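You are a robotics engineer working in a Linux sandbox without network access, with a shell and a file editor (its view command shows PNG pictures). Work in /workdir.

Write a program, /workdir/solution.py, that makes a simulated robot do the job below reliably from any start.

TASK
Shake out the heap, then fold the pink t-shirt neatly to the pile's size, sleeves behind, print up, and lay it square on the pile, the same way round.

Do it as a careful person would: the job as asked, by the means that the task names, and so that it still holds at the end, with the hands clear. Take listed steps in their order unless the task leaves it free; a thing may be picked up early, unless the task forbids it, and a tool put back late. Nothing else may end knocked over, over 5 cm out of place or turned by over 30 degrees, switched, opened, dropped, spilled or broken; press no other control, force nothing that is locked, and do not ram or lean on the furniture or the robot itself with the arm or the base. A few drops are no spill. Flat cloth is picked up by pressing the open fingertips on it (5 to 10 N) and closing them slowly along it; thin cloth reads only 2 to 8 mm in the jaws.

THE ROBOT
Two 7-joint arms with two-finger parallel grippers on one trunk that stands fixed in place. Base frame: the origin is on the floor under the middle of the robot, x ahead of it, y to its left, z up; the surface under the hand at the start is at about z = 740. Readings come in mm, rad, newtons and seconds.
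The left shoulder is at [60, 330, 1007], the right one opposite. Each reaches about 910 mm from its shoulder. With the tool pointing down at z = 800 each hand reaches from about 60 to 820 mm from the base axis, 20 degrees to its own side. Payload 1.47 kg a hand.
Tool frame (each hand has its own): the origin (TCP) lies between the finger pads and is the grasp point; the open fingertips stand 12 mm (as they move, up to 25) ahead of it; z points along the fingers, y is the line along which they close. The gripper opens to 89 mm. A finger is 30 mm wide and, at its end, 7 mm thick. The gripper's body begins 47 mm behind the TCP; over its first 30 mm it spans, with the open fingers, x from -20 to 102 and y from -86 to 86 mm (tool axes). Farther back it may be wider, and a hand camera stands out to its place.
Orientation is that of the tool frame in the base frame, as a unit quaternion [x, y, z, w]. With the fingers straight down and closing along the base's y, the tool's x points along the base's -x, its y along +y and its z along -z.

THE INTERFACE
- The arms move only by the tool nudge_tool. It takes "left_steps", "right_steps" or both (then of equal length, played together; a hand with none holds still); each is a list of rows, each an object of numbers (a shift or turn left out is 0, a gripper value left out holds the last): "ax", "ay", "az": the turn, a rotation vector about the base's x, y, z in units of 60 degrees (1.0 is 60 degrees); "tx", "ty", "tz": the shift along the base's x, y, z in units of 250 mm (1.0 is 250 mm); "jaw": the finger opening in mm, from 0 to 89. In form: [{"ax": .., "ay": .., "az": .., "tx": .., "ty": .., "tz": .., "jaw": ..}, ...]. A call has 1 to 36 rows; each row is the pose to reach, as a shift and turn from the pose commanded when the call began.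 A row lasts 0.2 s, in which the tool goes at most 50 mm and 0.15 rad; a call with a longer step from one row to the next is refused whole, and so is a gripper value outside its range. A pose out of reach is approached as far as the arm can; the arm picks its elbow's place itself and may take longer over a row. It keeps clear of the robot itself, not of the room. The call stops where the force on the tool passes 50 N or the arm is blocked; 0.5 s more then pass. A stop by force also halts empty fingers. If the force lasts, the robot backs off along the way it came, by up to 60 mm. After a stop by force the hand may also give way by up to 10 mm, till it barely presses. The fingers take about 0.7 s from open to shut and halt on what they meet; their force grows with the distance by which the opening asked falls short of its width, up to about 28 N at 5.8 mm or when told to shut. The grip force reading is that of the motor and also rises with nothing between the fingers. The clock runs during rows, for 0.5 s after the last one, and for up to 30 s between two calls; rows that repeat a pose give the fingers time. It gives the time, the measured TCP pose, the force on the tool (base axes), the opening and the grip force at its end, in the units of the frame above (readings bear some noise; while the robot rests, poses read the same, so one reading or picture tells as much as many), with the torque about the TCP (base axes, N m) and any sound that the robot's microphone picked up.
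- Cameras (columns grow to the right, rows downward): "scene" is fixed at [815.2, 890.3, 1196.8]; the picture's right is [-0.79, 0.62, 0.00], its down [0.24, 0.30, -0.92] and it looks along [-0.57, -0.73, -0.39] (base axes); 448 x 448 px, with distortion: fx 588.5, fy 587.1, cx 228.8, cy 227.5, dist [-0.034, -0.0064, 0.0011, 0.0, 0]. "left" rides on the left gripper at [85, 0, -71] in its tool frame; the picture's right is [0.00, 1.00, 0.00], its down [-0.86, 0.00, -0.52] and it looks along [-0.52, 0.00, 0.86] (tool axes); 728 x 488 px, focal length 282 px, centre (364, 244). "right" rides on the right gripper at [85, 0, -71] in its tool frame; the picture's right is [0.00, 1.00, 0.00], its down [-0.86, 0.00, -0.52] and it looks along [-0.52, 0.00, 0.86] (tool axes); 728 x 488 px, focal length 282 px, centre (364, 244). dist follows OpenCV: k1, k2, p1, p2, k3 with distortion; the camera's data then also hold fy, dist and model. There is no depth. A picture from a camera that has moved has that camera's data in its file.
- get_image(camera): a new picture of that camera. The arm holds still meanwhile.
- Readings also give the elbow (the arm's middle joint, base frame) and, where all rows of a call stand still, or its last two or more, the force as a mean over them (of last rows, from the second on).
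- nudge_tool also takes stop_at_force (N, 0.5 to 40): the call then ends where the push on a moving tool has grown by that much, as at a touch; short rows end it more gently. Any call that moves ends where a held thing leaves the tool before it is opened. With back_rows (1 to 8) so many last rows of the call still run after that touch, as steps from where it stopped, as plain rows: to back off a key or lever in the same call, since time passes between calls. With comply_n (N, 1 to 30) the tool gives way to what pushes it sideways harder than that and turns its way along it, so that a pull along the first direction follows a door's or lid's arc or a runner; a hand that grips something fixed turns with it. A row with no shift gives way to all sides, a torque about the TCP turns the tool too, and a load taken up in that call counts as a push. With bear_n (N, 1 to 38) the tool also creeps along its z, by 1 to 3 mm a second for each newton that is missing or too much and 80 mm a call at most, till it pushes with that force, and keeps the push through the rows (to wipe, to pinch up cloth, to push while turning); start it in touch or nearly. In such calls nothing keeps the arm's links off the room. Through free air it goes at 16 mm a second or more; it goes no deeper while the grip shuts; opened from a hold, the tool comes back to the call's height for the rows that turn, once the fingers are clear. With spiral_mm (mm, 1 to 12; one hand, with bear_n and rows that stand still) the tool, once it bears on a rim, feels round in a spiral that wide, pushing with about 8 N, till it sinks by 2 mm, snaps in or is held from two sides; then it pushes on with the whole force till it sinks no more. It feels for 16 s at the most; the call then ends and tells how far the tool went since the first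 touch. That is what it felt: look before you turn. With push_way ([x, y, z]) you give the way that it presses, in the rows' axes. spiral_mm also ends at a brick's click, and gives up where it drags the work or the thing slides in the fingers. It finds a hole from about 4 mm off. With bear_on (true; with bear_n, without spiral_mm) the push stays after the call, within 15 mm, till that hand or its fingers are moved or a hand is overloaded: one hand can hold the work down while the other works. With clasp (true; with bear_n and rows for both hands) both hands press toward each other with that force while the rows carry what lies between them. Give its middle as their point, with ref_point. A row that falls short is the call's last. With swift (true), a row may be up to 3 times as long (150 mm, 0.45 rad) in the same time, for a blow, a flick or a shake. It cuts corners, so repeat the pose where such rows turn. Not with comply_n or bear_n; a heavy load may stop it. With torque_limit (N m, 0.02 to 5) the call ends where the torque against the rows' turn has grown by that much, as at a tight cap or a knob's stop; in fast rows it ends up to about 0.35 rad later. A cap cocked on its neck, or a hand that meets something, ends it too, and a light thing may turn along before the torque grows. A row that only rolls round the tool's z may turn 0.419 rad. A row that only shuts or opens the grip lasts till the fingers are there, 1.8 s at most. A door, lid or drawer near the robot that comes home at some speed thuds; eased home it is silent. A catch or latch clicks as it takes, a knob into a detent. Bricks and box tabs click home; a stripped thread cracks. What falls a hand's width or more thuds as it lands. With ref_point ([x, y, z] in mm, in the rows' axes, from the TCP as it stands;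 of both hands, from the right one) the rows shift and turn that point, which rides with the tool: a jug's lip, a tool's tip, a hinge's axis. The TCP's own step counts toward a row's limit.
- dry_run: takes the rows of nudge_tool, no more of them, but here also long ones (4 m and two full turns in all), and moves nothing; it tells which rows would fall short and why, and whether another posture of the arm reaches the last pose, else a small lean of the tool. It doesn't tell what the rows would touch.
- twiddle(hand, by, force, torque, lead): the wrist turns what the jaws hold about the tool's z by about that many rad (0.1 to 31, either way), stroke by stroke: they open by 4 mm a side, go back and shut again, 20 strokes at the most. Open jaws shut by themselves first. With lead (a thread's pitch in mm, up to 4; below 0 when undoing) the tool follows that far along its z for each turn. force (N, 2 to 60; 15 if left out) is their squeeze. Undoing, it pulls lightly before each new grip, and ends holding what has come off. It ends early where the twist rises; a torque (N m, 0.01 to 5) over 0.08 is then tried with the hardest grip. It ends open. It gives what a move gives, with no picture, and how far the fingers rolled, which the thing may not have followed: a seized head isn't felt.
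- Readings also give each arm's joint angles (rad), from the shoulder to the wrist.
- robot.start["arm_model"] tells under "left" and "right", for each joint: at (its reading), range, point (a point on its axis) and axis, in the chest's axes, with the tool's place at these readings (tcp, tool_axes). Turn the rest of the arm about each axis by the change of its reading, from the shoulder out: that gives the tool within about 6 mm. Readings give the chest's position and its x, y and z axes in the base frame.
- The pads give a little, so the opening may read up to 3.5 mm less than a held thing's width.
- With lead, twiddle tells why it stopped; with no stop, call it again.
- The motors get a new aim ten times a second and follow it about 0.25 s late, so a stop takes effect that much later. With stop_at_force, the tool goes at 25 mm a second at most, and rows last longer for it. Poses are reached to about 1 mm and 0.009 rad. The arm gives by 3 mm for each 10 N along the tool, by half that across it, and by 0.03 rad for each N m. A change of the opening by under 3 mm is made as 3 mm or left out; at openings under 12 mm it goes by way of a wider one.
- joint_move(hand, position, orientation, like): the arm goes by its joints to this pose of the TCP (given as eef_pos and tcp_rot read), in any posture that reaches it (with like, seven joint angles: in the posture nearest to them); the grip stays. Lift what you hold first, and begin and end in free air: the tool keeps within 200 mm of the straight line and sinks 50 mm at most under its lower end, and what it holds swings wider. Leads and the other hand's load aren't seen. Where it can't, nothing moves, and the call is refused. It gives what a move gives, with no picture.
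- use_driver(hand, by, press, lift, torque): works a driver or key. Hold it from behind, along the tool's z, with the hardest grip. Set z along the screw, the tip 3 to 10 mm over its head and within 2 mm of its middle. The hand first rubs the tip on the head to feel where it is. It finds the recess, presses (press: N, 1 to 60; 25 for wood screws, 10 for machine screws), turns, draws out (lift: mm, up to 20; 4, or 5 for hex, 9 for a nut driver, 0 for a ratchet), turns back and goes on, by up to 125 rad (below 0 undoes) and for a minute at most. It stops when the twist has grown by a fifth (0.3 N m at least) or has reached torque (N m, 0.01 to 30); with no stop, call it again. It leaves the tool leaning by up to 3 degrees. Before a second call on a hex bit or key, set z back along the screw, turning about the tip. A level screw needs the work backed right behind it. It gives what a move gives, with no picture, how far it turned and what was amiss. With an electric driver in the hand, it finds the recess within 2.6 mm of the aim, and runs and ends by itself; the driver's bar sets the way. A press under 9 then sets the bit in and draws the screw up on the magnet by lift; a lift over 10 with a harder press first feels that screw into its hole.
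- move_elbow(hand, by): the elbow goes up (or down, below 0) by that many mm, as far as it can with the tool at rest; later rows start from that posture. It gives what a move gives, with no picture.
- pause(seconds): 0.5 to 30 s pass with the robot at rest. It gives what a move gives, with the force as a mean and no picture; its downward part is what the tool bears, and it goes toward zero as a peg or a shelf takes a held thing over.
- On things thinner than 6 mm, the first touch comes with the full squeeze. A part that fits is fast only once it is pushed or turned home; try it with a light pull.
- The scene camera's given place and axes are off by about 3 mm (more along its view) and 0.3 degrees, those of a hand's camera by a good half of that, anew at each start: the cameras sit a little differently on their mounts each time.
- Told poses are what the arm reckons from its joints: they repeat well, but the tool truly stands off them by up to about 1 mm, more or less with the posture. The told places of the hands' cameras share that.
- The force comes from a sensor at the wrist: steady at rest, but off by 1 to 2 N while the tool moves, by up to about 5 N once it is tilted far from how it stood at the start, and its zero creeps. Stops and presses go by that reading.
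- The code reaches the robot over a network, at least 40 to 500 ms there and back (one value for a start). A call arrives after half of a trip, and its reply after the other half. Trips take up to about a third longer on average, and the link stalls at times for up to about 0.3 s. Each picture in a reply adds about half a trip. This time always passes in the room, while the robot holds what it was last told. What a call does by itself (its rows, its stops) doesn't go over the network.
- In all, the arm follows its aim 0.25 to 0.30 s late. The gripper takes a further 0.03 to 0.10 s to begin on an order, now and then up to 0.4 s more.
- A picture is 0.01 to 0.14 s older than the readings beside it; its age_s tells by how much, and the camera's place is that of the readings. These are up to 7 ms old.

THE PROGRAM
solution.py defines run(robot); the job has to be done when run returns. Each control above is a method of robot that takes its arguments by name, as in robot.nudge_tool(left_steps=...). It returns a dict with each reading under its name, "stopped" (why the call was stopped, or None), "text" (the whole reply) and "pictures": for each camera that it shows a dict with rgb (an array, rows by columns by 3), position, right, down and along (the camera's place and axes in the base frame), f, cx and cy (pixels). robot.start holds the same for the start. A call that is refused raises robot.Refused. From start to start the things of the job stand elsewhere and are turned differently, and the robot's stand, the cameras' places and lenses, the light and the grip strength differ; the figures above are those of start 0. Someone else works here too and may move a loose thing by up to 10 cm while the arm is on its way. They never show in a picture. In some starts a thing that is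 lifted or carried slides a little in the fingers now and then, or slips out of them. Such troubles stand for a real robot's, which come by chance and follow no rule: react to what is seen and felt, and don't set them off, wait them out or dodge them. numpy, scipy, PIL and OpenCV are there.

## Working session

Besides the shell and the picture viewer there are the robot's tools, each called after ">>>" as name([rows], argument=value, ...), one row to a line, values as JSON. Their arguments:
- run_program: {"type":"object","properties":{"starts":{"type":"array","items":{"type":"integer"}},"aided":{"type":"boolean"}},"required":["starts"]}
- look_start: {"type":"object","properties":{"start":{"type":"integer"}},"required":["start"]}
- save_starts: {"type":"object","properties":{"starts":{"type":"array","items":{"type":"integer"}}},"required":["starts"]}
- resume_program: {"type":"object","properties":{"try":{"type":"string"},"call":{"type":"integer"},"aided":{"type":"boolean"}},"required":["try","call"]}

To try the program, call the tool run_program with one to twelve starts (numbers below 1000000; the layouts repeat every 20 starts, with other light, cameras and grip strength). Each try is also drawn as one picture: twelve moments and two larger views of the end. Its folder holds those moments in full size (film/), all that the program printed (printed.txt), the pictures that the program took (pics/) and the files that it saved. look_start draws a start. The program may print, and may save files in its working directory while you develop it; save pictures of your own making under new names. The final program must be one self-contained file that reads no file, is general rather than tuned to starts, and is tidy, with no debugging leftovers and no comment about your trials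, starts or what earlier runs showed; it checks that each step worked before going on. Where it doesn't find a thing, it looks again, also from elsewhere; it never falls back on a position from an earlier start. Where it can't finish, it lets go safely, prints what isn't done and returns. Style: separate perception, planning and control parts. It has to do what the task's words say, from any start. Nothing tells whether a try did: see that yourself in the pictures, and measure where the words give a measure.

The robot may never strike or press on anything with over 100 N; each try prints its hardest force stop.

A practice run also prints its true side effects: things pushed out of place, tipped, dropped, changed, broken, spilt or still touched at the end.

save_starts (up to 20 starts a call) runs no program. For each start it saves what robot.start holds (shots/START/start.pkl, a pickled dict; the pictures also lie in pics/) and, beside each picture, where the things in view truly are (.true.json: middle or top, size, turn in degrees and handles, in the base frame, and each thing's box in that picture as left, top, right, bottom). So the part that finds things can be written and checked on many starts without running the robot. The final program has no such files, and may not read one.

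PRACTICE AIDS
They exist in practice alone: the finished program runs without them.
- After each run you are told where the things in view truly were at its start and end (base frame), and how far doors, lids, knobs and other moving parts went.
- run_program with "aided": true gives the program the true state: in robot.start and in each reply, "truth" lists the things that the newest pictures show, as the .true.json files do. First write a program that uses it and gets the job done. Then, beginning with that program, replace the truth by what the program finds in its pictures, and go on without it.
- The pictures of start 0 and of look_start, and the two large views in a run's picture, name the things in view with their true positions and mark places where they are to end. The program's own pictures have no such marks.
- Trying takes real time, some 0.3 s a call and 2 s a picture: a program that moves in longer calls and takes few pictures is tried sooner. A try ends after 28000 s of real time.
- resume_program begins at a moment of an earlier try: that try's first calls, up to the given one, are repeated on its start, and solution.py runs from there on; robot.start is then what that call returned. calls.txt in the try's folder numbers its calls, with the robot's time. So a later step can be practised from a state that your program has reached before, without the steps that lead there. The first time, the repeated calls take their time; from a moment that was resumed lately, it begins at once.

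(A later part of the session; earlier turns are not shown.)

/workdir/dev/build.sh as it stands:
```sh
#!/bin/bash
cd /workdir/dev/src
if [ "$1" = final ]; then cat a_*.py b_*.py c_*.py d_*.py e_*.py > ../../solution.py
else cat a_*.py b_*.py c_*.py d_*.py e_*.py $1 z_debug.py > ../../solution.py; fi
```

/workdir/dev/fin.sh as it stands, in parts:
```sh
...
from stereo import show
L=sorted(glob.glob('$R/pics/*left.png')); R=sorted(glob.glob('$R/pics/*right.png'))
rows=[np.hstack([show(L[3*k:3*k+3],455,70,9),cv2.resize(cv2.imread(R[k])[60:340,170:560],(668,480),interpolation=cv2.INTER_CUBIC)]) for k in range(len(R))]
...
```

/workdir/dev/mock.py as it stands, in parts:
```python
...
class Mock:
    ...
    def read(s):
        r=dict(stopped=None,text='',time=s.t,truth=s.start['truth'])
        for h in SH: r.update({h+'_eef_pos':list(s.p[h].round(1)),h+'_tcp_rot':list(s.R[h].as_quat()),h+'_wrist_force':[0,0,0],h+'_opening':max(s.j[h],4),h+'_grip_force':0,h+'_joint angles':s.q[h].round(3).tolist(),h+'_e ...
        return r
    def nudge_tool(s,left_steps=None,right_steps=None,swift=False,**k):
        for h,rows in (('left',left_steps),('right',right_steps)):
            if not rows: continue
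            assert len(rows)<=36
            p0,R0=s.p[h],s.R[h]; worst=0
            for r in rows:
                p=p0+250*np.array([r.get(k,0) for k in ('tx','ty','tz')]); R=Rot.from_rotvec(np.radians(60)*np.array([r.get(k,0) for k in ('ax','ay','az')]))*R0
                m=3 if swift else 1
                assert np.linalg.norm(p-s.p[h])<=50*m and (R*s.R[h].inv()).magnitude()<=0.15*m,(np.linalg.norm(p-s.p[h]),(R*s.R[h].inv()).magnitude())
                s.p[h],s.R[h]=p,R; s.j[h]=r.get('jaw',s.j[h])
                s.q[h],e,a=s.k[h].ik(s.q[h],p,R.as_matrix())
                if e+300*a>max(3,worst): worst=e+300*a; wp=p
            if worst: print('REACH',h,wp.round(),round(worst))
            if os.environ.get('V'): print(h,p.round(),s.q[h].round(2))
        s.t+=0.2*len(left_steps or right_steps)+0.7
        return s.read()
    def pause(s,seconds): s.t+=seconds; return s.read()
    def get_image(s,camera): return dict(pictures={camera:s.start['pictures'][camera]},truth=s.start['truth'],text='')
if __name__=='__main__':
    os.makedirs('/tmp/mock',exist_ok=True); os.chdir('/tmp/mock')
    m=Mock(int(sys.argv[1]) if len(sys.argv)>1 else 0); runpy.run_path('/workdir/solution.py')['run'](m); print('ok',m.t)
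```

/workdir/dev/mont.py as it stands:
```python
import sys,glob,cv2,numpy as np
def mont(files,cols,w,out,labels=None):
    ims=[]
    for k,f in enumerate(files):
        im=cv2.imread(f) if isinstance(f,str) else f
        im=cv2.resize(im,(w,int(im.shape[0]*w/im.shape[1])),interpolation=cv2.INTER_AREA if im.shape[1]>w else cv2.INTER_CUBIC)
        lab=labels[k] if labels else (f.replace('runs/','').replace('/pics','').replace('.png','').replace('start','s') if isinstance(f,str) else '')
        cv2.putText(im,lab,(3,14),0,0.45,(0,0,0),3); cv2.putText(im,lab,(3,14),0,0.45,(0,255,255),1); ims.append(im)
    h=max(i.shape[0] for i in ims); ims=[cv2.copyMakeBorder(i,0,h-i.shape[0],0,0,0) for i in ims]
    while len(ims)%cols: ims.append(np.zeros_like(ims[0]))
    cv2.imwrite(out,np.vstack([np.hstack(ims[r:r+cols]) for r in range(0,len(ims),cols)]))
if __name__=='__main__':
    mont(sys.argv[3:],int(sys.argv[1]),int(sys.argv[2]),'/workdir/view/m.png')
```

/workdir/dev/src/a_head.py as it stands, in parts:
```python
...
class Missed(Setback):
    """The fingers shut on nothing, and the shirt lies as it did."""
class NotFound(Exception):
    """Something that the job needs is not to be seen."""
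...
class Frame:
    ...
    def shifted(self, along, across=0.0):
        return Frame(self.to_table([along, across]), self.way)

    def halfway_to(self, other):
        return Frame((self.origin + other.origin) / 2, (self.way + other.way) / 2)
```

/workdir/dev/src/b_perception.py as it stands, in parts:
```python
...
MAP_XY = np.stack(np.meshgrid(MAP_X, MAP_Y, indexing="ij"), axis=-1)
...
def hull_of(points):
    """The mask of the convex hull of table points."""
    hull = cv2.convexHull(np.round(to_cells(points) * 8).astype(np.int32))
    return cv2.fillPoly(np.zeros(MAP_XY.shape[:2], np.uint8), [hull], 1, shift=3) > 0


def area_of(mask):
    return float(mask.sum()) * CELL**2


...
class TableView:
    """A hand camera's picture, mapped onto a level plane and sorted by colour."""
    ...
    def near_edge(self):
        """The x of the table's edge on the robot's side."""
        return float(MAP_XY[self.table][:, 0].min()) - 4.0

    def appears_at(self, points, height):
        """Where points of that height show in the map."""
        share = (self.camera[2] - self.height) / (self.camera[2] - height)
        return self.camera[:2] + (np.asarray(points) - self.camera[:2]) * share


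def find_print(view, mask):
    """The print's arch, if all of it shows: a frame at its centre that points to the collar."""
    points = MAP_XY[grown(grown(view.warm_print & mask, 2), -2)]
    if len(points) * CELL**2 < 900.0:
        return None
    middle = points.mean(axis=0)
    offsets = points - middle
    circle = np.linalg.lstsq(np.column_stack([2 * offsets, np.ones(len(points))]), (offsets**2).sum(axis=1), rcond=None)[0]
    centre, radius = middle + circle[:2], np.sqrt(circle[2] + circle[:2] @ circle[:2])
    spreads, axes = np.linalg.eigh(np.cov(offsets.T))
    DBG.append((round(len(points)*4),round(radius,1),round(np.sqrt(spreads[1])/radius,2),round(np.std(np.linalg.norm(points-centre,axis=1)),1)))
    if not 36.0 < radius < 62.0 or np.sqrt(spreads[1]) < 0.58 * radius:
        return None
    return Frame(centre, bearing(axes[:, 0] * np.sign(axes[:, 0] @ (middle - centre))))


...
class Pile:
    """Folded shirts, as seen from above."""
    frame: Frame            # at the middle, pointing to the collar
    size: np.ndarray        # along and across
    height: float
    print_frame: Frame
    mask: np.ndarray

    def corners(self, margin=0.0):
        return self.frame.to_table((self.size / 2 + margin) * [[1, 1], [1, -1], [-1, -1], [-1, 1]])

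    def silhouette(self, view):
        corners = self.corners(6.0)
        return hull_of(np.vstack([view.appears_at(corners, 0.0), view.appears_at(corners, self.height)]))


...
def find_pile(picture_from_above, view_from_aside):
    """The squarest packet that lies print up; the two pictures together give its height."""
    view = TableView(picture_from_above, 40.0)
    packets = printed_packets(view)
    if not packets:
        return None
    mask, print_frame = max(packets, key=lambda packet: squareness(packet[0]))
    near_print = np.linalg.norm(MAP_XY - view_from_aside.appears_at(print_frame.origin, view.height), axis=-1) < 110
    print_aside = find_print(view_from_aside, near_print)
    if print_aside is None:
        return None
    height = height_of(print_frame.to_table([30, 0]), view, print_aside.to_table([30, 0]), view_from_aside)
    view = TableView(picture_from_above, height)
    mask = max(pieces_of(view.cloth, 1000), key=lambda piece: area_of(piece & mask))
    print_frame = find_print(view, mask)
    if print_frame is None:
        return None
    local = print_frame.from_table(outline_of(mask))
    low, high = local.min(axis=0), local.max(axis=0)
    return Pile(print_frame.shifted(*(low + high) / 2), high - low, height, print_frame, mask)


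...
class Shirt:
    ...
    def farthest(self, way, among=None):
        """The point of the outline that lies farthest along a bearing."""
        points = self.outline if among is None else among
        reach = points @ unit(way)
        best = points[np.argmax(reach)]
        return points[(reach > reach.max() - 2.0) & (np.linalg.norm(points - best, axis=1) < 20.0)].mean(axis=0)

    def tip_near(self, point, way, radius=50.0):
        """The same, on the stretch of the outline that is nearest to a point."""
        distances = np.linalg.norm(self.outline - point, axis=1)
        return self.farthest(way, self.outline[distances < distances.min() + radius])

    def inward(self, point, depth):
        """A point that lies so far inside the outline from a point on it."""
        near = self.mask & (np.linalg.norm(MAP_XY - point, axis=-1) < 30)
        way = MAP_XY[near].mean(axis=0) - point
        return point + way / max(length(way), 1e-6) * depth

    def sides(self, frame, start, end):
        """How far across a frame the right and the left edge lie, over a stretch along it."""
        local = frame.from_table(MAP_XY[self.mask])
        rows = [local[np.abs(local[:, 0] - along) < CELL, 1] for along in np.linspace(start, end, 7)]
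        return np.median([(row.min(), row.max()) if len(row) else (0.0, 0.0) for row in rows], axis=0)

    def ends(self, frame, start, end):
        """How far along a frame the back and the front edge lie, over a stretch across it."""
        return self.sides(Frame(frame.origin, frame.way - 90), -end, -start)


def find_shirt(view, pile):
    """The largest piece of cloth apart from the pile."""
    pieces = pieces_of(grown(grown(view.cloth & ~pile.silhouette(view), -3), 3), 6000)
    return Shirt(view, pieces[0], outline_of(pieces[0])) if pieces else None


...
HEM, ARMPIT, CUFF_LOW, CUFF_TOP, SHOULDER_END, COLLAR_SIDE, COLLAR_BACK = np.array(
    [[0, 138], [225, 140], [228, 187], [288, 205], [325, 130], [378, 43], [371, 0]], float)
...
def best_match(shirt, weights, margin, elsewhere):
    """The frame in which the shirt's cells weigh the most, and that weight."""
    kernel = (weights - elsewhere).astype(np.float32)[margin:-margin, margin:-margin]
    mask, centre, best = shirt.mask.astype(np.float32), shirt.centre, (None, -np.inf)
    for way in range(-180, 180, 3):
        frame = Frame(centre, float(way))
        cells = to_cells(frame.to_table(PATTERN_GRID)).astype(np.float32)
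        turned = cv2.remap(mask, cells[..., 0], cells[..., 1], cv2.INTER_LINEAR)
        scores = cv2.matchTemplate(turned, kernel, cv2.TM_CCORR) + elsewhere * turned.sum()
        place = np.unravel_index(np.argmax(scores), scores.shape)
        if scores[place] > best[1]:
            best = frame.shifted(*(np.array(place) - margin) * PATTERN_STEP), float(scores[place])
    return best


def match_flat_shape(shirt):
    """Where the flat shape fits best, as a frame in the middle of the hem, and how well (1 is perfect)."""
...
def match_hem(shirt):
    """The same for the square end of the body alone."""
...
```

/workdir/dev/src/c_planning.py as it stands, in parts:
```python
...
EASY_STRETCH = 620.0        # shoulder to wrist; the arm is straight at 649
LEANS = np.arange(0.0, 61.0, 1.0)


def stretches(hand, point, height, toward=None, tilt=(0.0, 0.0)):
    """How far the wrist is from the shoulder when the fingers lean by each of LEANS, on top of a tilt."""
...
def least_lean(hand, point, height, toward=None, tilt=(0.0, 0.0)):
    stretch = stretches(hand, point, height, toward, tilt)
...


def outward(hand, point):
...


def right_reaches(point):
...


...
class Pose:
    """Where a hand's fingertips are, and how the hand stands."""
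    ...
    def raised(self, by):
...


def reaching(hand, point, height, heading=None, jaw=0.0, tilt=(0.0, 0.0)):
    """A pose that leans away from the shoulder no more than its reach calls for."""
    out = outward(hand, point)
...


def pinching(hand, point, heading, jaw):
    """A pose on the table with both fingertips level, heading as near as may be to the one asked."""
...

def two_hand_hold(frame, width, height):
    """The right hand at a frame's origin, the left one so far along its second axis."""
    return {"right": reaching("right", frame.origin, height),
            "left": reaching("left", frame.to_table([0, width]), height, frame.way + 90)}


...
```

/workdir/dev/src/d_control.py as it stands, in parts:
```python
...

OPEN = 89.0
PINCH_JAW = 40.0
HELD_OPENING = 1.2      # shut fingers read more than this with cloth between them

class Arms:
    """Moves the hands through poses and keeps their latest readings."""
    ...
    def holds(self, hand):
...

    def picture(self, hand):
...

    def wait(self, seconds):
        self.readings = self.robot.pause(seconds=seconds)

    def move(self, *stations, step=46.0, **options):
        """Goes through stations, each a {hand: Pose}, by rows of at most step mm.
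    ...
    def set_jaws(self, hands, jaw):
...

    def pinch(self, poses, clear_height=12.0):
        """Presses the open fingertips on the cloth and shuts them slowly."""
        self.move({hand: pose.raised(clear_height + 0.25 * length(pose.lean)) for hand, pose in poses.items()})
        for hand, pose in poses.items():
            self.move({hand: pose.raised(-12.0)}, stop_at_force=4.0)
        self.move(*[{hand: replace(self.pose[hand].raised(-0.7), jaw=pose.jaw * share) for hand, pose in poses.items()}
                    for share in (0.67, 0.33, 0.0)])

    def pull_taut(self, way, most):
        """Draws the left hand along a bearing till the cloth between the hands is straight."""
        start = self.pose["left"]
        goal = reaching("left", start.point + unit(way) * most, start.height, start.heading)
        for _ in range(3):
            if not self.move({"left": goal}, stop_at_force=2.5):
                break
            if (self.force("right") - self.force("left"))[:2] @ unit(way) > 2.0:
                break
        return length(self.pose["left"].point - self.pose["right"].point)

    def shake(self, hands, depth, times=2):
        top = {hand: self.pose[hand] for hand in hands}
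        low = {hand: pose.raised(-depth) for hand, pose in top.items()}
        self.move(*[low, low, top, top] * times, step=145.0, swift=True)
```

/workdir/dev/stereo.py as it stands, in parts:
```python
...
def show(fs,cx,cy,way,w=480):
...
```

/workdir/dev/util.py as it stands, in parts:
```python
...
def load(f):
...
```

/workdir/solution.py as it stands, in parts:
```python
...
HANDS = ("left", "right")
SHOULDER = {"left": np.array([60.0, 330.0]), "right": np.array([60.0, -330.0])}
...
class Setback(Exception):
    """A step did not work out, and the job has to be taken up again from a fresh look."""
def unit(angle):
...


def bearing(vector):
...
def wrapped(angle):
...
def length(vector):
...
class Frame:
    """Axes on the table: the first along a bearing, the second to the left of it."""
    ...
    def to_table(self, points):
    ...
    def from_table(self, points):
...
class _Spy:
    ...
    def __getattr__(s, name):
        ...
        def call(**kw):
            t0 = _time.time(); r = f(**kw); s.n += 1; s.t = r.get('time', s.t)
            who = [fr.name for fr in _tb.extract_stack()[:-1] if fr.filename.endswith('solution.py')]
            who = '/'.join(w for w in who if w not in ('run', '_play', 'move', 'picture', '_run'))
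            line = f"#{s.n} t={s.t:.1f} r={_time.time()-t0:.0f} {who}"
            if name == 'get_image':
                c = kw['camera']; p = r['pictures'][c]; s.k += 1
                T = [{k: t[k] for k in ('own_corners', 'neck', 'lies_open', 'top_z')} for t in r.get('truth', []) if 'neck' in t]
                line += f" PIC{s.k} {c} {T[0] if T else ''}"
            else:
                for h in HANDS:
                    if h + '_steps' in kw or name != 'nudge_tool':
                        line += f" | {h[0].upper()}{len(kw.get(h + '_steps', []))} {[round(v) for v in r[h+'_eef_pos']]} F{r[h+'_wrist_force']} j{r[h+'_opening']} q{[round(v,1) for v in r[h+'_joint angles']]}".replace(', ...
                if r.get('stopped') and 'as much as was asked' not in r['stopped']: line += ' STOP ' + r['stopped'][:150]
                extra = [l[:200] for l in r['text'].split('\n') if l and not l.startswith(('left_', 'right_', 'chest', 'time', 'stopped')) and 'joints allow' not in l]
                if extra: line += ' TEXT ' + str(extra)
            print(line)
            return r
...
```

```bash
cd /workdir; python3 - <<'PY'
p='dev/src/b_perception.py'; s=open(p).read()
a=s.index("    DBG.append"); b=s.index("    return Frame(centre, bearing(axes")
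s=s[:a]+"""    is_half_ring = np.std(np.linalg.norm(points - centre, axis=1)) < 0.17 * radius
    if not (is_half_ring and 38.0 < radius < 56.0 and 0.68 < np.sqrt(spreads[1]) / radius < 0.82):
        return None
"""+s[b:]
s=s.replace("""    circle = np.linalg.lstsq(np.column_stack([2 * offsets, np.ones(len(points))]), (offsets**2).sum(axis=1), rcond=None)[0]
""","""    terms = np.column_stack([2 * offsets, np.ones(len(points))])
    circle = np.linalg.lstsq(terms, (offsets**2).sum(axis=1), rcond=None)[0]
""")
s=s.replace("""def area_of(mask):""","""def within(radius, point):
    return np.linalg.norm(MAP_XY - point, axis=-1) < radius


def area_of(mask):""")
s=s.replace("""    near_print = np.linalg.norm(MAP_XY - view_from_aside.appears_at(print_frame.origin, view.height), axis=-1) < 110
    print_aside = find_print(view_from_aside, near_print)
""","""    print_aside = find_print(view_from_aside, within(110.0, view_from_aside.appears_at(print_frame.origin, 40.0)))
""")
s=s.replace("near = self.mask & (np.linalg.norm(MAP_XY - point, axis=-1) < 30)\n        way = MAP_XY[near].mean(axis=0) - point","way = MAP_XY[self.mask & within(30.0, point)].mean(axis=0) - point")
s=s.replace("""    def silhouette(self, view):
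        corners = self.corners(6.0)
        return hull_of(np.vstack([view.appears_at(corners, 0.0), view.appears_at(corners, self.height)]))
""","""    def distance_to(self, points):
        beyond = np.maximum(np.abs(self.frame.from_table(points)) - self.size / 2, 0.0)
        return np.linalg.norm(beyond, axis=-1)

    def silhouette(self, view):
        corners = self.corners(10.0)
        return hull_of(np.vstack([view.appears_at(corners, 0.0), view.appears_at(corners, self.height)]))

    def found_again(self, picture):
        \"\"\"The pile where its print shows now, or as it was if the print is covered.\"\"\"
        found = find_print(TableView(picture, self.height), within(170.0, self.print_frame.origin))
        if found is None:
            return self
        return replace(self, frame=found.shifted(*self.print_frame.from_table(self.frame.origin)), print_frame=found)
""")
s=s.replace("    print_frame: Frame\n    mask: np.ndarray\n","    print_frame: Frame\n    outline: np.ndarray     # in its own frame\n")
s=s.replace("""    return Pile(print_frame.shifted(*(low + high) / 2), high - low, height, print_frame, mask)""","""    middle = (low + high) / 2
    return Pile(print_frame.shifted(*middle), high - low, height, print_frame, local - middle)""")
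s=s.replace("""    def ends(self, frame, start, end):
        \"\"\"How far along a frame the back and the front edge lie, over a stretch across it.\"\"\"
        return self.sides(Frame(frame.origin, frame.way - 90), -end, -start)
""","""    def back_edge(self, frame, across):
        \"\"\"How far along a frame the back edge lies, at a place across it.\"\"\"
        return self.sides(Frame(frame.origin, frame.way - 90), -across - 15, -across + 15)[0]

    def collar_end(self, frame):
        \"\"\"How far along a frame that points to the collar the collar reaches.\"\"\"
        local = frame.from_table(self.outline)
        return local[np.abs(local[:, 1]) < 70, 0].max(initial=0.0)
""")
s=s.rstrip('\n')+'''


def flat_print_up(shirt, frame, fit):
    """A frame at the middle of the chest if the shirt lies open with its print up and undistorted."""
    print_frame = find_print(shirt.view, shirt.mask)
    if fit < 0.84 or print_frame is None:
        return None
    skew = wrapped(print_frame.way - frame.way)
    chest = Frame(print_frame.origin, frame.way + skew / 2)
    right, left = shirt.sides(chest, -110.0, -45.0)
    smooth = (abs(skew) < 10 and abs(left + right) < 30 and left - right > 2 * HEM[1] - 20
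              and 132 < shirt.collar_end(chest) < 170)
    return chest if smooth else None


@dataclass
class Half:
    """The shirt with its hem half folded behind."""
    frame: Frame            # on the fold below the middle of the print, pointing to the collar
    length: float


def find_half(shirt, pile):
    """The shirt as a Half, if it is folded squarely to the pile's length."""
    print_frame = find_print(shirt.view, shirt.mask)
    if print_frame is None:
        return None
    right, left = shirt.back_edge(print_frame, -90.0), shirt.back_edge(print_frame, 90.0)
    skew = bearing([180.0, right - left])
    frame = Frame(print_frame.to_table([(right + left) / 2, 0.0]), print_frame.way + skew / 2)
    half = Half(frame, shirt.collar_end(frame))
    right, left = shirt.sides(frame, 10.0, 25.0)
    beside_collar = frame.from_table(shirt.outline)
    beside_collar = beside_collar[np.abs(beside_collar[:, 1]) < pile.size[1] / 2 + 20]
    square = (abs(skew) < 7 and min(left, -right) > HEM[1] - 22 and -12 < half.length - pile.size[0] < 26
              and beside_collar[:, 0].max() < half.length + 8)
    return half if square else None


def faults_of(stack, pile):
    """What is amiss with the shirt that tops a stack, against the pile as it was without it."""
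    if stack is None:
        return ["it does not lie square with its print up"]
    edges = pile.frame.from_table(stack.frame.to_table(stack.outline))
    print_offset = pile.print_frame.from_table(stack.print_frame.origin)
    checks = {"it is not on the pile": stack.height - pile.height > 6,
              "it is not flat": stack.height - pile.height < 45,
              "it is turned": abs(wrapped(stack.frame.way - pile.frame.way)) < 9,
              "it is off the middle": abs(print_offset[1]) < 17 and abs(print_offset[0]) < 24,
              "it is too large": (np.ptp(edges, axis=0) - pile.size).max() < 33,
              "it overhangs": (np.abs(edges) - pile.size / 2).max() < 25}
    return [fault for fault, fine in checks.items() if not fine]


'''
open(p,'w').write(s)

p='dev/src/c_planning.py'; s=open(p).read()
s=s[:s.index("def two_hand_hold")]
s+='''def line_way(right_point, left_point):
    """The bearing from the right hand to the left one, counted without a jump where the arms can go."""
    return 90.0 + wrapped(bearing(left_point - right_point) - 90.0)


def can_span(right_point, left_point):
    return right_reaches(right_point) and -22.0 < line_way(right_point, left_point) < 200.0


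class Span:
    """Both hands at two points of the shirt, their fingers closing across the line between them.

    Its place is a frame with the right hand at the origin and the left one straight across.
    """

    def __init__(self, right_point, left_point, end_way):
        way = line_way(right_point, left_point)
        self.frame = Frame(right_point, way - 90.0)
        self.width = length(left_point - right_point)
        turn = end_way - self.frame.way
        self.pinches = {}
        for hand, point, easy_heading in (("right", right_point, 55.0), ("left", left_point, 30.0)):
            self.pinches[hand] = min(
                (pinching(hand, point, heading, PINCH_JAW) for heading in (way, way + 180.0)),
                key=lambda pose: abs(pose.heading - outward(hand, point)) + abs(pose.heading + turn - easy_heading))

    def at(self, frame, height):
        turn = frame.way - self.frame.way
        return {hand: reaching(hand, frame.to_table([0.0, across]), height, self.pinches[hand].heading + turn)
                for hand, across in (("right", 0.0), ("left", self.width))}

    def lift_to(self, frame, height):
        return [self.at(self.frame, 60.0), self.at(self.frame.halfway_to(frame), 30.0 + height / 2),
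                self.at(frame, height)]


@dataclass
class Stroke:
    """A way of laying down what hangs from both hands: they sink while they come toward the robot."""
    length: float
    height: float
    way: float              # the bearing that suits it best, from its end to its start
    rim: list               # corners of the cloth's side toward the pile, seen from the right hand's end

    def end(self, width, table_edge, pile):
        """The frame in which it ends within both arms' reach and clear of the pile."""
        rim = np.vstack([np.linspace(a, b, 8) for a, b in zip(self.rim, self.rim[1:])])

        def cost(frame):
            crowding = max(0.0, 35.0 - pile.distance_to(frame.to_table(rim)).min())
            stretch = max(stretches(hand, frame.to_table([along, across]), height).min()
                          for hand, across in (("right", 0.0), ("left", width))
                          for along, height in ((0.0, 0.0), (self.length, self.height)))
            return (max(stretch, EASY_STRETCH) + 1.5 * crowding + 0.4 * abs(frame.way - self.way)
                    + 0.03 * abs(frame.origin[1] - 300.0))

        return min((Frame(np.array([table_edge + 35.0, y]), way)
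                    for y in np.arange(260.0, 450.0, 10.0) for way in np.arange(-40.0, 1.0, 2.5)), key=cost)

    def stations(self, span, end):
        top = span.at(end.shifted(self.length), self.height)
        return [top, top, span.at(end, 16.0)]


WIDE_STROKE = Stroke(380.0, 380.0, -20.0, [[0, -20], [100, -20], [150, 50], [350, 50]])
LONG_STROKE = Stroke(430.0, 425.0, -20.0, [[0, -15], [200, -15], [230, -80], [360, -80]])
HALVING_STROKE = Stroke(290.0, 235.0, -2.5, [[0, -15], [40, -80], [190, -80]])
SHAKING_PLACE = Frame(np.array([400.0, 290.0]), -20.0)
SHAKING_HEIGHT = 490.0


def plan_turn(span, table_edge, pile):
    """Lays the hem along the reach of the right arm, so that the hands can change corners."""
    ends = [Frame(np.array([table_edge + 35.0, y]), -105.0) for y in np.arange(320.0, 400.0, 10.0)]
    hem = np.linspace([10.0, 0.0], [10.0, span.width + 10.0], 12)
    end = next((end for end in ends if pile.distance_to(end.to_table(hem)).min() > 45.0), ends[-1])
    start = end.shifted(-120.0)
    return end, [span.at(SHAKING_PLACE.halfway_to(end), 430.0), span.at(start, 330.0), span.at(start, 130.0),
                 span.at(end, 16.0)]


class SideFolds:
    """Folds both sides of a Half behind it while laying it on the pile.

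    The hands lift it by the line of its right fold. The hanging left side is laid face down on
    the pile, and the middle is drawn back over it, which sweeps the right side under as well.
    """
    TILT = 12.0             # the hands lean apart to make room for each other
    JAW = 50.0

    def __init__(self, half, pile):
        self.pile = pile
        self.middle = half.frame.shifted(half.length / 2)
        self.edge = pile.size[1] / 2 + 4.0
        self.fold = -(self.edge - 8.0)
        self.alongs = {"right": 18.0 - half.length / 2, "left": half.length / 2 - 38.0}

    def _at(self, frame, across, height):
        tilt = unit(frame.way) * self.TILT
        points = {hand: frame.to_table([along, across]) for hand, along in self.alongs.items()}
        return {"right": reaching("right", points["right"], height, frame.way + 180.0, tilt=tilt),
                "left": reaching("left", points["left"], height, frame.way, tilt=-tilt)}

    def pinches(self):
        way, poses = self.middle.way, self._at(self.middle, self.fold, 0.0)
        lean = max(self.TILT, min(least_lean("right", poses["right"].point, 60.0, way), 28.0))
        return {"right": replace(poses["right"], lean=unit(way) * lean, jaw=self.JAW),
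                "left": replace(poses["left"], jaw=self.JAW)}

    def lift(self):
        return [self._at(self.middle, self.fold + across, height)
                for across, height in ((0.0, 50.0), (18.0, 180.0), (0.0, self.pile.height + 320.0))]

    def _over_pile(self, *path):
        return [self._at(self.pile.frame, across, self.pile.height + height) for across, height in path]

    def carry(self):
        return self._over_pile((25.0 - self.edge, 315.0))

    def lay_left_side(self):
        turn = (self.edge + 62.0, 120.0)
        return self._over_pile((15.0, 250.0), turn, turn)

    def lay_middle(self):
        return self._over_pile((self.edge + 16.0, 125.0), (self.edge - 44.0, 120.0), (5.0, 100.0),
                               (44.0 - self.edge, 45.0), (24.0 - self.edge, 21.0))


@dataclass
class Step:
    kind: str               # "draw", "stretch", "cuffs", "hem", "turn", "halve" or "place"
    points: tuple = ()      # where to pinch: for the right hand and the left one, or the left alone
    half: Half = None


def inset(shirt, *tips):
    return tuple(shirt.inward(tip, 11.0) for tip in tips)


def longest_chord(shirt):
    outline = shirt.outline[::3]
    pairs = sorted(((a, outline[np.argmax(np.linalg.norm(outline - a, axis=1))]) for a in outline),
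                   key=lambda pair: -length(pair[0] - pair[1]))
    pairs = [pair for pair in pairs[:len(pairs) // 4] if can_span(*pair)]
    return Step("stretch", inset(shirt, *pairs[0])) if pairs else None


def by_the_cuffs(shirt, frame):
    upper = shirt.outline[frame.from_table(shirt.outline)[:, 0] > ARMPIT[0] - 35.0]
    right, left = (shirt.farthest(frame.way + turn, upper) for turn in (-65.0, 65.0))
    pairs = [pair for pair in ((right, left), (left, right)) if can_span(*pair)]
    return Step("cuffs", inset(shirt, *pairs[0])) if pairs else None


def by_the_hem(shirt, hem, print_up):
    """The face that is up stays up if each hand takes the corner on its own side of the hem's frame."""
    right, left = (shirt.tip_near(hem.to_table(HEM * [1, side]), hem.way - 180.0 - 45.0 * side) for side in (-1, 1))
    if abs(length(left - right) - 2 * HEM[1]) > 45.0:
        return None
    good, bad = ((right, left), (left, right)) if print_up else ((left, right), (right, left))
    if can_span(*good):
        return Step("hem", inset(shirt, *good))
    return Step("turn", inset(shirt, *bad)) if can_span(*bad) else None


def across_the_middle(shirt, chest, pile):
    fold = shirt.collar_end(chest) - pile.size[0] - 9.0
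    right, left = shirt.sides(chest, fold - 40.0, fold)
    points = tuple(chest.to_table([[fold, right + 12.0], [fold, left - 12.0]]))
    return Step("halve", points) if abs(chest.way) < 50.0 and can_span(*points) else None


def by_a_tip(shirt, hung_way):
    """The tip that hung lowest, or else the one that sticks out most, is most likely a corner."""
    if hung_way is None:
        tip = shirt.outline[np.argmax(np.linalg.norm(shirt.outline - shirt.centre, axis=1))]
    else:
        tip = shirt.farthest(hung_way)
    return Step("draw", inset(shirt, tip))


def candidate_steps(shirt, pile, done, laid):
    """Steps for the shirt as it lies, the most advanced first; those that cannot be done are None.

    done lists the kinds of the steps so far; laid is the frame in which the last one ended.
    """
    last = done[-1] if done else None
    half = find_half(shirt, pile)
    if half is not None and abs(half.frame.way) < 35.0:
        yield Step("place", half=half)
    frame, fit = match_flat_shape(shirt)
    chest = flat_print_up(shirt, frame, fit)
    if chest is not None:
        yield across_the_middle(shirt, chest, pile)
    if last == "turn":
        yield by_the_hem(shirt, Frame(laid.to_table([0.0, HEM[1] - 8.0]), laid.way + 180.0), True)
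    if "draw" in done[-8:]:
        hem, hem_fit = match_hem(shirt)
        if hem_fit > 0.85 and done[-2:] != ["hem", "hem"]:
            print_up = fit < 0.78 or area_of(shirt.view.warm_print & shirt.mask) > 500.0
            yield by_the_hem(shirt, hem, print_up)
        if fit > 0.62 and done[-2:] != ["cuffs", "cuffs"]:
            yield by_the_cuffs(shirt, frame)
    if last in ("draw", "halve"):
        yield longest_chord(shirt)
    yield by_a_tip(shirt, None if laid is None else laid.way)


def choose_step(shirt, pile, done, laid):
    return next(step for step in candidate_steps(shirt, pile, done, laid) if step is not None)


'''
s=s.replace("LEANS = np.arange(0.0, 61.0, 1.0)\n","LEANS = np.arange(0.0, 61.0, 1.0)\nOPEN, PINCH_JAW = 89.0, 40.0\n")
open(p,'w').write(s)

p='dev/src/d_control.py'; s=open(p).read()
s=s.replace("OPEN = 89.0\nPINCH_JAW = 40.0\n","")
a=s.index("    def pinch("); b=s.index("    def pull_taut")
s=s[:a]+'''    def pinch(self, poses, thickness):
        """Presses the open fingertips on cloth of at most that thickness and shuts them slowly."""
        self.move({hand: pose.raised(thickness + 65.0) for hand, pose in poses.items()},
                  {hand: pose.raised(thickness + 0.25 * length(pose.lean)) for hand, pose in poses.items()})
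        for hand, pose in poses.items():
            self.move({hand: pose.raised(-12.0)}, stop_at_force=5.0)
        self.move(*[{hand: replace(self.pose[hand].raised(-depth), jaw=pose.jaw * share) for hand, pose in poses.items()}
                    for depth, share in ((1.7, 1.0), (1.4, 0.7), (1.1, 0.4), (0.8, 0.0))])
        if not all(self.holds(hand) for hand in poses):
            raise Missed("the fingers shut on nothing")

    def carry(self, *stations, **options):
        """Moves with the cloth in the fingers and makes sure that it still is."""
        self.move(*stations, **options)
        if not all(self.holds(hand) for hand in stations[-1]):
            raise Setback("the cloth has left the fingers")

'''+s[b:]
s=s.replace("        self.move(*[low, low, top, top] * times, step=145.0, swift=True)","        self.carry(*[low, low, top, top] * times, step=145.0, swift=True)")
s=s.replace('''    def wait(self, seconds):
        self.readings = self.robot.pause(seconds=seconds)

''','')
open(p,'w').write(s)
PY
cat > dev/src/e_job.py <<'EOF'
# ======================================================================================
# The job
# ======================================================================================

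MOST_STEPS = 30
MOST_PLACINGS = 3
# Where the left camera looks over the table and the right one down on the pile; the later pairs are second tries.
VIEWPOINTS = (([506.0, 480.0], [435.0, 50.0]), ([506.0, 380.0], [370.0, 0.0]), ([470.0, 680.0], [500.0, 120.0]))


class Job:
    def __init__(self, robot):
        self.arms = Arms(robot)
        self.pile = None
        self.table_edge = None
        self.done = []          # the kinds of the steps so far
        self.laid = None        # the frame in which the last of them laid the shirt down

    def take_pictures(self, left_point, right_point):
        """The left camera's view of the table and the right camera's picture from above."""
        arms = self.arms
        clear = {hand: replace(pose, height=max(pose.height + 20.0, 130.0)) for hand, pose in arms.pose.items()
                 if pose.height < 250.0}
        arms.move(clear, {"left": Pose(np.array(left_point), 477.0, 0.0, np.array([15.0, 0.0]), OPEN),
                          "right": Pose(np.array(right_point), 320.0, 0.0, np.zeros(2), OPEN)})
        return TableView(arms.picture("left")), arms.picture("right")

    def look(self):
        """Finds the pile and returns the shirt beside it, if there is one."""
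        for viewpoint in VIEWPOINTS:
            view, from_above = self.take_pictures(*viewpoint)
            if self.pile is None:
                self.pile, self.table_edge = find_pile(from_above, view), view.near_edge()
            shirt = self.pile and find_shirt(view, self.pile)
            if shirt is not None:
                self.pile = self.pile.found_again(from_above)
                return find_shirt(view, self.pile)
        if self.pile is None:
            raise NotFound("the pile")
        return None

    def inspect(self):
        """What is amiss with the shirt on the pile."""
        for shift in (0.0, 40.0):
            view, from_above = self.take_pictures([506.0, 400.0 + shift], self.pile.frame.origin - [70.0 + shift, 0.0])
            stack = find_pile(from_above, view)
            if stack is not None:
                break
        return faults_of(stack, self.pile)

    def draw_out(self, pinch, thickness):
        """Shakes the shirt by one point and draws it out over the table."""
        arms = self.arms
        end = np.array([self.table_edge + 110.0, max(330.0, self.pile.corners()[:, 1].max() + 120.0)])
        arms.pinch({"left": pinch}, thickness)
        arms.carry({"left": arms.pose["left"].raised(200.0)}, {"left": reaching("left", [450.0, 500.0], 540.0, 75.0)})
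        arms.shake(["left"], 130.0)
        arms.carry({"left": reaching("left", end + unit(75.0) * 450.0, 480.0, 75.0)},
                   {"left": reaching("left", end, 15.0, 75.0)})

    def take_off_the_pile(self):
        pile = self.pile
        self.arms.move({"right": reaching("right", [330.0, -250.0], 320.0, 0.0, OPEN)})
        point = pile.frame.to_table(pile.size / 2 - 35.0)
        self.draw_out(replace(pinching("left", point, pile.frame.way, PINCH_JAW), height=pile.height), 50.0)

    def shake_out(self, points):
        """Lifts the shirt by two points, pulls it taut between them and shakes it."""
        arms = self.arms
        span = Span(*points, SHAKING_PLACE.way)
        arms.pinch(span.pinches, 18.0)
        arms.carry(*span.lift_to(SHAKING_PLACE, SHAKING_HEIGHT))
        span.width = arms.pull_taut(SHAKING_PLACE.way + 90.0, max(500.0 - span.width, 10.0)) - 13.0
        arms.carry(span.at(SHAKING_PLACE, SHAKING_HEIGHT))
        arms.shake(HANDS, 100.0)
        return span

    def spread(self, points):
        span = self.shake_out(points)
        stroke = WIDE_STROKE if span.width > 2 * HEM[1] + 110.0 else LONG_STROKE
        end = stroke.end(span.width, self.table_edge, self.pile)
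        self.arms.carry(*stroke.stations(span, end), step=40.0)
        return end

    def turn(self, points):
        span = self.shake_out(points)
        end, stations = plan_turn(span, self.table_edge, self.pile)
        self.arms.carry(*stations)
        return end

    def halve(self, points):
        """Lifts the shirt by the line of the fold and lays it down with the hem half underneath."""
        span = Span(*points, HALVING_STROKE.way)
        end = HALVING_STROKE.end(span.width, self.table_edge - 10.0, self.pile)
        self.arms.pinch(span.pinches, 15.0)
        self.arms.carry(span.at(span.frame, 40.0), span.at(span.frame, 250.0), step=35.0)
        self.arms.carry(*HALVING_STROKE.stations(span, end), step=35.0)
        return end

    def place(self, half):
        arms, folds = self.arms, SideFolds(half, self.pile)
        arms.pinch(folds.pinches(), 22.0)
        arms.carry(*folds.lift(), *folds.carry(), step=35.0)
        arms.carry(*folds.carry() * 3, *folds.lay_left_side(), step=25.0)
        arms.carry(*folds.lay_middle(), step=25.0)

    def do(self, step, shirt):
        """Does a step and returns the frame in which two hands laid the shirt down, if they did."""
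        if step.kind == "draw":
            point, = step.points
            return self.draw_out(pinching("left", point, bearing(point - shirt.centre), PINCH_JAW), 25.0)
        if step.kind == "place":
            return self.place(step.half)
        return {"turn": self.turn, "halve": self.halve}.get(step.kind, self.spread)(step.points)

    def let_go(self):
        shut = [hand for hand in HANDS if self.arms.pose[hand].jaw < PINCH_JAW]
        if shut:
            self.arms.set_jaws(shut, PINCH_JAW)

    def put_down(self):
        """Lowers whatever hangs from the hands onto the free part of the table and lets go."""
        arms = self.arms
        holding = [hand for hand in HANDS if arms.holds(hand) and arms.pose[hand].height > 35.0]
        if holding:
            hand, other = holding[0], HANDS[1 - HANDS.index(holding[0])]
            aside = reaching(other, SHOULDER[other] * [6.0, 1.0 if other == "right" else 2.0], 350.0, jaw=OPEN)
            arms.set_jaws([other], PINCH_JAW)
            arms.move({other: arms.pose[other].raised(40.0)}, {other: aside})
            heading = arms.pose[hand].heading
            arms.move({hand: reaching(hand, arms.pose[hand].point, max(arms.pose[hand].height, 350.0), heading)},
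                      {hand: reaching(hand, [480.0, 380.0], 350.0, heading)},
                      {hand: reaching(hand, [400.0, 340.0], 35.0, heading)})
        self.let_go()

    def advance(self):
        """Looks, does one step and returns what is still amiss."""
        shirt = self.look()
        if shirt is None:
            if not {"place", "setback"} & set(self.done[-1:]):
                raise NotFound("the shirt")
            self.take_off_the_pile()
            kind, laid = "draw", None
        else:
            step = choose_step(shirt, self.pile, self.done, self.laid)
            kind, laid = step.kind, self.do(step, shirt)
        self.let_go()
        self.done.append(kind)
        self.laid = laid
        return self.inspect() if kind == "place" else ["it is not folded"]

    def run(self):
        """Returns what is amiss with the shirt in the end."""
        faults = ["it is not folded"]
        for _ in range(MOST_STEPS):
            try:
                faults = self.advance()
            except Missed:
                self.let_go()
                continue
            except Setback as setback:
                print("Starting afresh:", setback)
                self.done.append("setback")
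                self.laid = None
                self.put_down()
                continue
            if not faults or self.done.count("place") >= MOST_PLACINGS:
                break
        return faults


def run(robot):
    job = Job(robot)
    try:
        faults = job.run()
    except NotFound as missing:
        faults = [f"{missing} was not found"]
    print("Not done: " + "; ".join(faults) if faults else "The shirt lies folded on the pile.")
EOF
cat > dev/src/z_debug.py <<'EOF'


import sys as _sys, time as _time, traceback as _tb
_LIMIT = globals().get('_LIMIT', 560)
class _Over(BaseException): pass
class _Spy:
    def __init__(s, robot):
        s._r = robot; s.start = robot.start; s.Refused = robot.Refused; s.n = 0; s.t = 0; s.k = 0
    def __getattr__(s, name):
        f = getattr(s._r, name)
        def call(**kw):
            t0 = _time.time(); r = f(**kw); s.n += 1; s.t = r.get('time', s.t)
            who = [fr.name for fr in _tb.extract_stack()[:-1] if fr.filename.endswith('solution.py')]
            who = '/'.join(w for w in who if w not in ('run', '_play', 'move', 'picture', '_run', 'advance', 'do', 'take_pictures'))
            line = f"#{s.n} t={s.t:.1f} r={_time.time()-t0:.0f} {who}"
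            if name == 'get_image':
                c = kw['camera']; p = r['pictures'][c]; s.k += 1
                T = [{k: t[k] for k in ('own_corners', 'neck', 'lies_open', 'top_z')} for t in r.get('truth', []) if 'neck' in t]
                line += f" PIC{s.k} {c} {T[0] if T and c == 'left' else ''}"
            else:
                for h in HANDS:
                    if h + '_steps' in kw or name != 'nudge_tool':
                        line += f" | {h[0].upper()}{len(kw.get(h + '_steps', []))} {[round(v) for v in r[h+'_eef_pos']]} F{r[h+'_wrist_force']} j{r[h+'_opening']} q{[round(v,1) for v in r[h+'_joint angles']]}".replace(', ', ',')
                if r.get('stopped') and 'as much as was asked' not in r['stopped']: line += ' STOP ' + r['stopped'][:150]
                extra = [l[:200] for l in r['text'].split('\n') if l and not l.startswith(('left_', 'right_', 'chest', 'time', 'stopped')) and 'joints allow' not in l]
                if extra: line += ' TEXT ' + str(extra)
            print(line)
            return r
        return call
_choose, _faults, _spy = choose_step, faults_of, None
def choose_step(shirt, pile, done, laid):
    step = _choose(shirt, pile, done, laid)
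    print(f"STEP {step.kind} t={_spy.t:.0f} fit={match_flat_shape(shirt)[1]:.2f} hem={match_hem(shirt)[1]:.2f}", np.round(step.points).tolist(), step.half or '')
    if _spy.t > _LIMIT and step.kind not in ('halve', 'place') and not (step.kind == 'hem' and _spy.t < _LIMIT + 50): raise _Over
    return step
def faults_of(stack, pile):
    f = _faults(stack, pile)
    print('PILE', pile.frame.origin.round(1).tolist(), round(pile.frame.way, 1), pile.size.round().tolist(), round(pile.height, 1))
    if stack:
        e = pile.frame.from_table(stack.frame.to_table(stack.outline))
        print('RESULT', f, 'h', round(stack.height - pile.height), 'turn', round(wrapped(stack.frame.way - pile.frame.way), 1), 'print', pile.print_frame.from_table(stack.print_frame.origin).round().tolist(), 'lo', e.min(0).round().tolist(), 'hi', e.max(0).round().tolist())
    else: print('RESULT', f)
    return f
_inspect = Job.inspect
def _insp(job):
    f = _inspect(job)
    arms = job.arms; p = arms.pose['right']
    for d in (60, -60):
        arms.move({'right': replace(p, point=p.point + [0, d])}); arms.picture('right')
    if f and globals().get('_ONCE', True): raise _Over
    return f
Job.inspect = _insp
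_run = run
def run(robot):
    global _spy
    real = _sys.stdout; _sys.stdout = open('log.txt', 'w', buffering=1)
    _spy = _Spy(robot)
    try:
        _run(_spy)
    except _Over:
        print('OVER')
    except Exception as e:
        _tb.print_exc(file=_sys.stdout); print('CRASH', repr(e)[:100], file=real)
    finally:
        _sys.stdout = real
EOF
cat > dev/replay.py <<'EOF'
"""Mock run that feeds a list of saved left pictures, with start N's pile picture on the right."""
import sys,os,runpy,numpy as np
sys.path.insert(0,'/workdir/dev')
from mock import Mock
from util import load
class R(Mock):
    def __init__(s,n,files): super().__init__(n); s.files=[os.path.abspath(f) for f in files]; s.i=0
    def get_image(s,camera):
        if camera=='right': return super().get_image(camera)
        f=s.files[min(s.i,len(s.files)-1)]; s.i+=1
        return dict(pictures={camera:load(f)},text='')
m=R(int(sys.argv[1]),sys.argv[2:]); os.makedirs('/tmp/mock',exist_ok=True); os.chdir('/tmp/mock')
runpy.run_path('/workdir/solution.py')['run'](m)
os.system("grep -v '^#' log.txt | cut -c1-220")
EOF
dev/build.sh; P=runs/008_start1/pics; ls $P/*left.png; python3 dev/replay.py 1 $P/001_left.png $P/020_left.png $P/039_left.png runs/013_start1/pics/{074,091,102}_left.png
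```

```text
runs/008_start1/pics/000_left.png
runs/008_start1/pics/004_left.png
runs/008_start1/pics/020_left.png
runs/008_start1/pics/039_left.png
runs/008_start1/pics/057_left.png
runs/008_start1/pics/074_left.png
Traceback (most recent call last):
  File "/workdir/solution.py", line 1075, in run
    _run(_spy)
    ~~~~^^^^^^
  File "/workdir/solution.py", line 1013, in run
    faults = job.run()
  File "/workdir/solution.py", line 995, in run
    faults = self.advance()
  File "/workdir/solution.py", line 976, in advance
    shirt = self.look()
  File "/workdir/solution.py", line 869, in look
    view, from_above = self.take_pictures(*viewpoint)
                       ~~~~~~~~~~~~~~~~~~^^^^^^^^^^^^
  File "/workdir/solution.py", line 864, in take_pictures
    return TableView(arms.picture("left")), arms.picture("right")
                     ~~~~~~~~~~~~^^^^^^^^
  File "/workdir/solution.py", line 743, in picture
    return self.robot.get_image(camera=hand)["pictures"][hand]
           ~~~~~~~~~~~~~~~~~~~~^^^^^^^^^^^^^
  File "/workdir/solution.py", line 1028, in call
    t0 = _time.time(); r = f(**kw); s.n += 1; s.t = r.get('time', s.t)
                           ~^^^^^^
  File "/workdir/dev/replay.py", line 11, in get_image
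    return dict(pictures={camera:load(f)},text='')
                                 ~~~~^^^
  File "/workdir/dev/util.py", line 23, in load
    p=json.load(open(f.replace('.png','.json'))); p['rgb']=cv2.imread(f)[:,:,::-1].copy()
                ~~~~^^^^^^^^^^^^^^^^^^^^^^^^^^^
FileNotFoundError: [Errno 2] No such file or directory: '/workdir/runs/008_start1/pics/001_left.json'
CRASH FileNotFoundError(2, 'No such file or directory')
```

```bash
cd /workdir; wc -l dev/src/[a-e]_*.py; P=runs/008_start1/pics;  python3 dev/replay.py 1 $P/004_left.png $P/020_left.png $P/039_left.png runs/013_start1/pics/{074,091,102}_left.png; grep -E "spread/carry|turn/carry|halve/carry|place/" /tmp/mock/log.txt | cut -c1-230 | sed 's/F\[0,0,0\]//g'
```

```text
   68 dev/src/a_head.py
  353 dev/src/b_perception.py
  289 dev/src/c_planning.py
  128 dev/src/d_control.py
  178 dev/src/e_job.py
 1016 total
STEP draw t=7 fit=0.27 hem=0.58 [[477.0, 256.0]] 
STEP stretch t=32 fit=0.44 hem=0.68 [[393.0, 276.0], [512.0, 647.0]] 
STEP turn t=56 fit=0.70 hem=0.96 [[534.0, 299.0], [625.0, 539.0]] 
STEP hem t=81 fit=0.51 hem=0.88 [[582.0, 248.0], [321.0, 315.0]] 
STEP halve t=108 fit=0.91 hem=0.93 [[463.0, 306.0], [549.0, 551.0]] 
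STEP place t=125 fit=0.53 hem=0.71 [] Half(frame=Frame(origin=array([305.18345874, 420.95667422]), way=-1.768067241938978), length=np.float64(200.602625746048))
PILE [449.3, 64.2] 9.4 [185.0, 167.0] 41.5
RESULT ['it is not on the pile'] h 0 turn 0.1 print [-0.0, 0.0] lo [-93.0, -84.0] hi [93.0, 84.0]
OVER
#24 t=51.6 r=0 spread/carry | L23 [494,758,780]  j4 q[-1.1,0.7,0.3,1.6,-0.3,0.9,0.6] | R23 [327,300,780]  j4 q[1.0,1.0,0.2,1.1,-0.2,1.1,0.1]
#37 t=76.5 r=0 turn/carry | L24 [792,195,780]  j4 q[-0.1,1.2,0.7,1.0,-0.7,1.0,0.2] | R24 [327,319,780]  j4 q[1.2,1.0,0.0,1.0,-0.0,1.1,1.5]
#50 t=102.2 r=0 spread/carry | L23 [494,758,780]  j4 q[-1.1,0.7,0.4,1.6,-0.4,0.9,-2.5] | R23 [327,300,780]  j4 q[1.2,1.0,-0.1,1.1,0.1,1.1,2.6]
#59 t=116.5 r=0 halve/carry | L8 [549,551,1014]  j4 q[-1.0,0.3,0.7,1.7,-0.2,1.3,0.9] | R8 [459,299,1012]  j4 q[0.9,0.7,0.2,1.0,-0.1,1.0,-0.2]
#60 t=120.6 r=0 halve/carry | L17 [328,559,780]  j4 q[-1.2,0.0,0.5,2.7,-0.0,0.5,0.8] | R17 [317,300,780]  j4 q[1.1,1.0,0.2,1.1,-0.2,1.1,-0.3]
#65 t=130.3 r=0 place/pinch | L21 [475,359,913]  j56.24 q[-0.8,-0.0,0.7,2.2,-0.0,1.1,-0.1] | R21 [332,295,887]  j56.24 q[1.1,0.8,0.3,1.2,-0.5,1.1,-1.1]
#66 t=132.2 r=0 place/pinch | L6 [470,336,788]  j50.0 q[-0.7,0.3,0.7,2.3,-0.3,0.9,0.2] | R6 [312,341,790]  j50.0 q[1.2,1.1,0.3,1.0,-0.7,1.1,-1.5]
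#67 t=133.1 r=0 place/pinch | R1 [312,341,750]  j50.0 q[1.2,1.1,0.3,1.0,-0.7,1.1,-1.5]
#68 t=134.0 r=0 place/pinch | L1 [470,336,752]  j50.0 q[-0.6,0.4,0.6,2.3,-0.4,0.8,0.2]
#69 t=135.5 r=0 place/pinch | L4 [470,336,751]  j4 q[-0.6,0.4,0.6,2.3,-0.4,0.8,0.2] | R4 [312,341,750]  j4 q[1.2,1.1,0.3,1.0,-0.7,1.1,-1.5]
#70 t=140.8 r=0 place/carry | L23 [524,15,1120]  j4 q[-0.0,0.6,0.9,1.0,-0.3,1.8,1.0] | R23 [373,-12,1120]  j4 q[0.5,-0.2,0.3,1.9,-0.1,1.3,-2.5]
#71 t=144.9 r=0 place/carry | L17 [491,223,925]  j4 q[-0.7,0.2,1.0,2.0,-0.1,1.2,0.5] | R17 [339,197,925]  j4 q[0.7,0.4,0.5,1.7,-0.4,1.0,-1.9]
#72 t=148.0 r=0 place/carry | L12 [526,13,826]  j4 q[-0.1,0.8,0.8,1.6,-0.4,1.1,1.0] | R12 [374,-13,826]  j4 q[0.4,0.1,0.4,2.5,-0.4,0.5,-2.2]
```

```bash
cd /workdir; python3 - <<'PY'
p='dev/src/c_planning.py'; s=open(p).read()
s=s.replace("""    fold = shirt.collar_end(chest) - pile.size[0] - 9.0
""","""    \"\"\"The fold goes as far below the print as on the pile's shirts, less what its bend adds.\"\"\"
    fold = pile.print_frame.from_table(pile.frame.origin)[0] - pile.size[0] / 2 + 5.0
""")
open(p,'w').write(s)
PY
cat > dev/res.py <<'EOF'
"""Stereo view of the final stacks: res.py COLS W rundir..."""
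import sys,glob,json,re; sys.path.insert(0,'/workdir/dev')
import cv2,numpy as np
from stereo import show
from mont import mont
ims=[];names=[]
for d in sys.argv[3:]:
    log=open(d+'/log.txt').read()
    if 'RESULT' not in log: continue
    s=int(d.split('start')[-1])%20
    T=json.load(open(f'/workdir/shots/{s}/pics/000_right.true.json'))['things']
    P=sorted([t for t in T if 'folded' in t['name']],key=lambda t:-t['centre'][2])[0]
    R=sorted(glob.glob(d+'/pics/*right.png'))[-3:]
    ims.append(show(R,*P['centre'][:2],P['yaw']+90,int(sys.argv[2]))); names.append(d.replace('runs/',''))
    print(d,re.findall('RESULT.*',log)[-1])
mont(ims,int(sys.argv[1]),2*int(sys.argv[2]),'/workdir/view/m.png',names)
EOF
dev/build.sh
```

```text
(no output)
```

>>> resume_program(try="013_start1", call=72, aided=true)

```text
start 1: the program ran to its end; ended at 273 s after 20 calls; force stops 0; side effects: none; picture: runs/018_start1/film.png
truly, at the start (base frame, mm): pink t-shirt middle [517.0, 373.0, 765.0], its own corners (two of the hem, then the upper outer ends) [[538.0, 396.0, 741.0], [536.0, 476.0, 741.0], [567.0, 437.0, 745.0], [488.0, 319.0, 748.0]], the middle of its top edge [615.0, 417.0, 742.0], 25% lying open; folded pink t-shirt middle [455.0, 70.0, 770.0], turned -81.0 degrees; folded pink t-shirt middle [459.0, 79.0, 750.0], turned -84.0 degrees
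truly, at the end (base frame, mm): pink t-shirt middle [449.0, 73.0, 793.0], its own corners (two of the hem, then the upper outer ends) [[515.0, 110.0, 782.0], [531.0, 28.0, 782.0], [462.0, 97.0, 790.0], [477.0, 74.0, 782.0]], the middle of its top edge [548.0, 64.0, 787.0], 31% lying open; folded pink t-shirt middle [455.0, 70.0, 770.0], turned -81.0 degrees; folded pink t-shirt middle [459.0, 79.0, 750.0], turned -84.0 degrees
```

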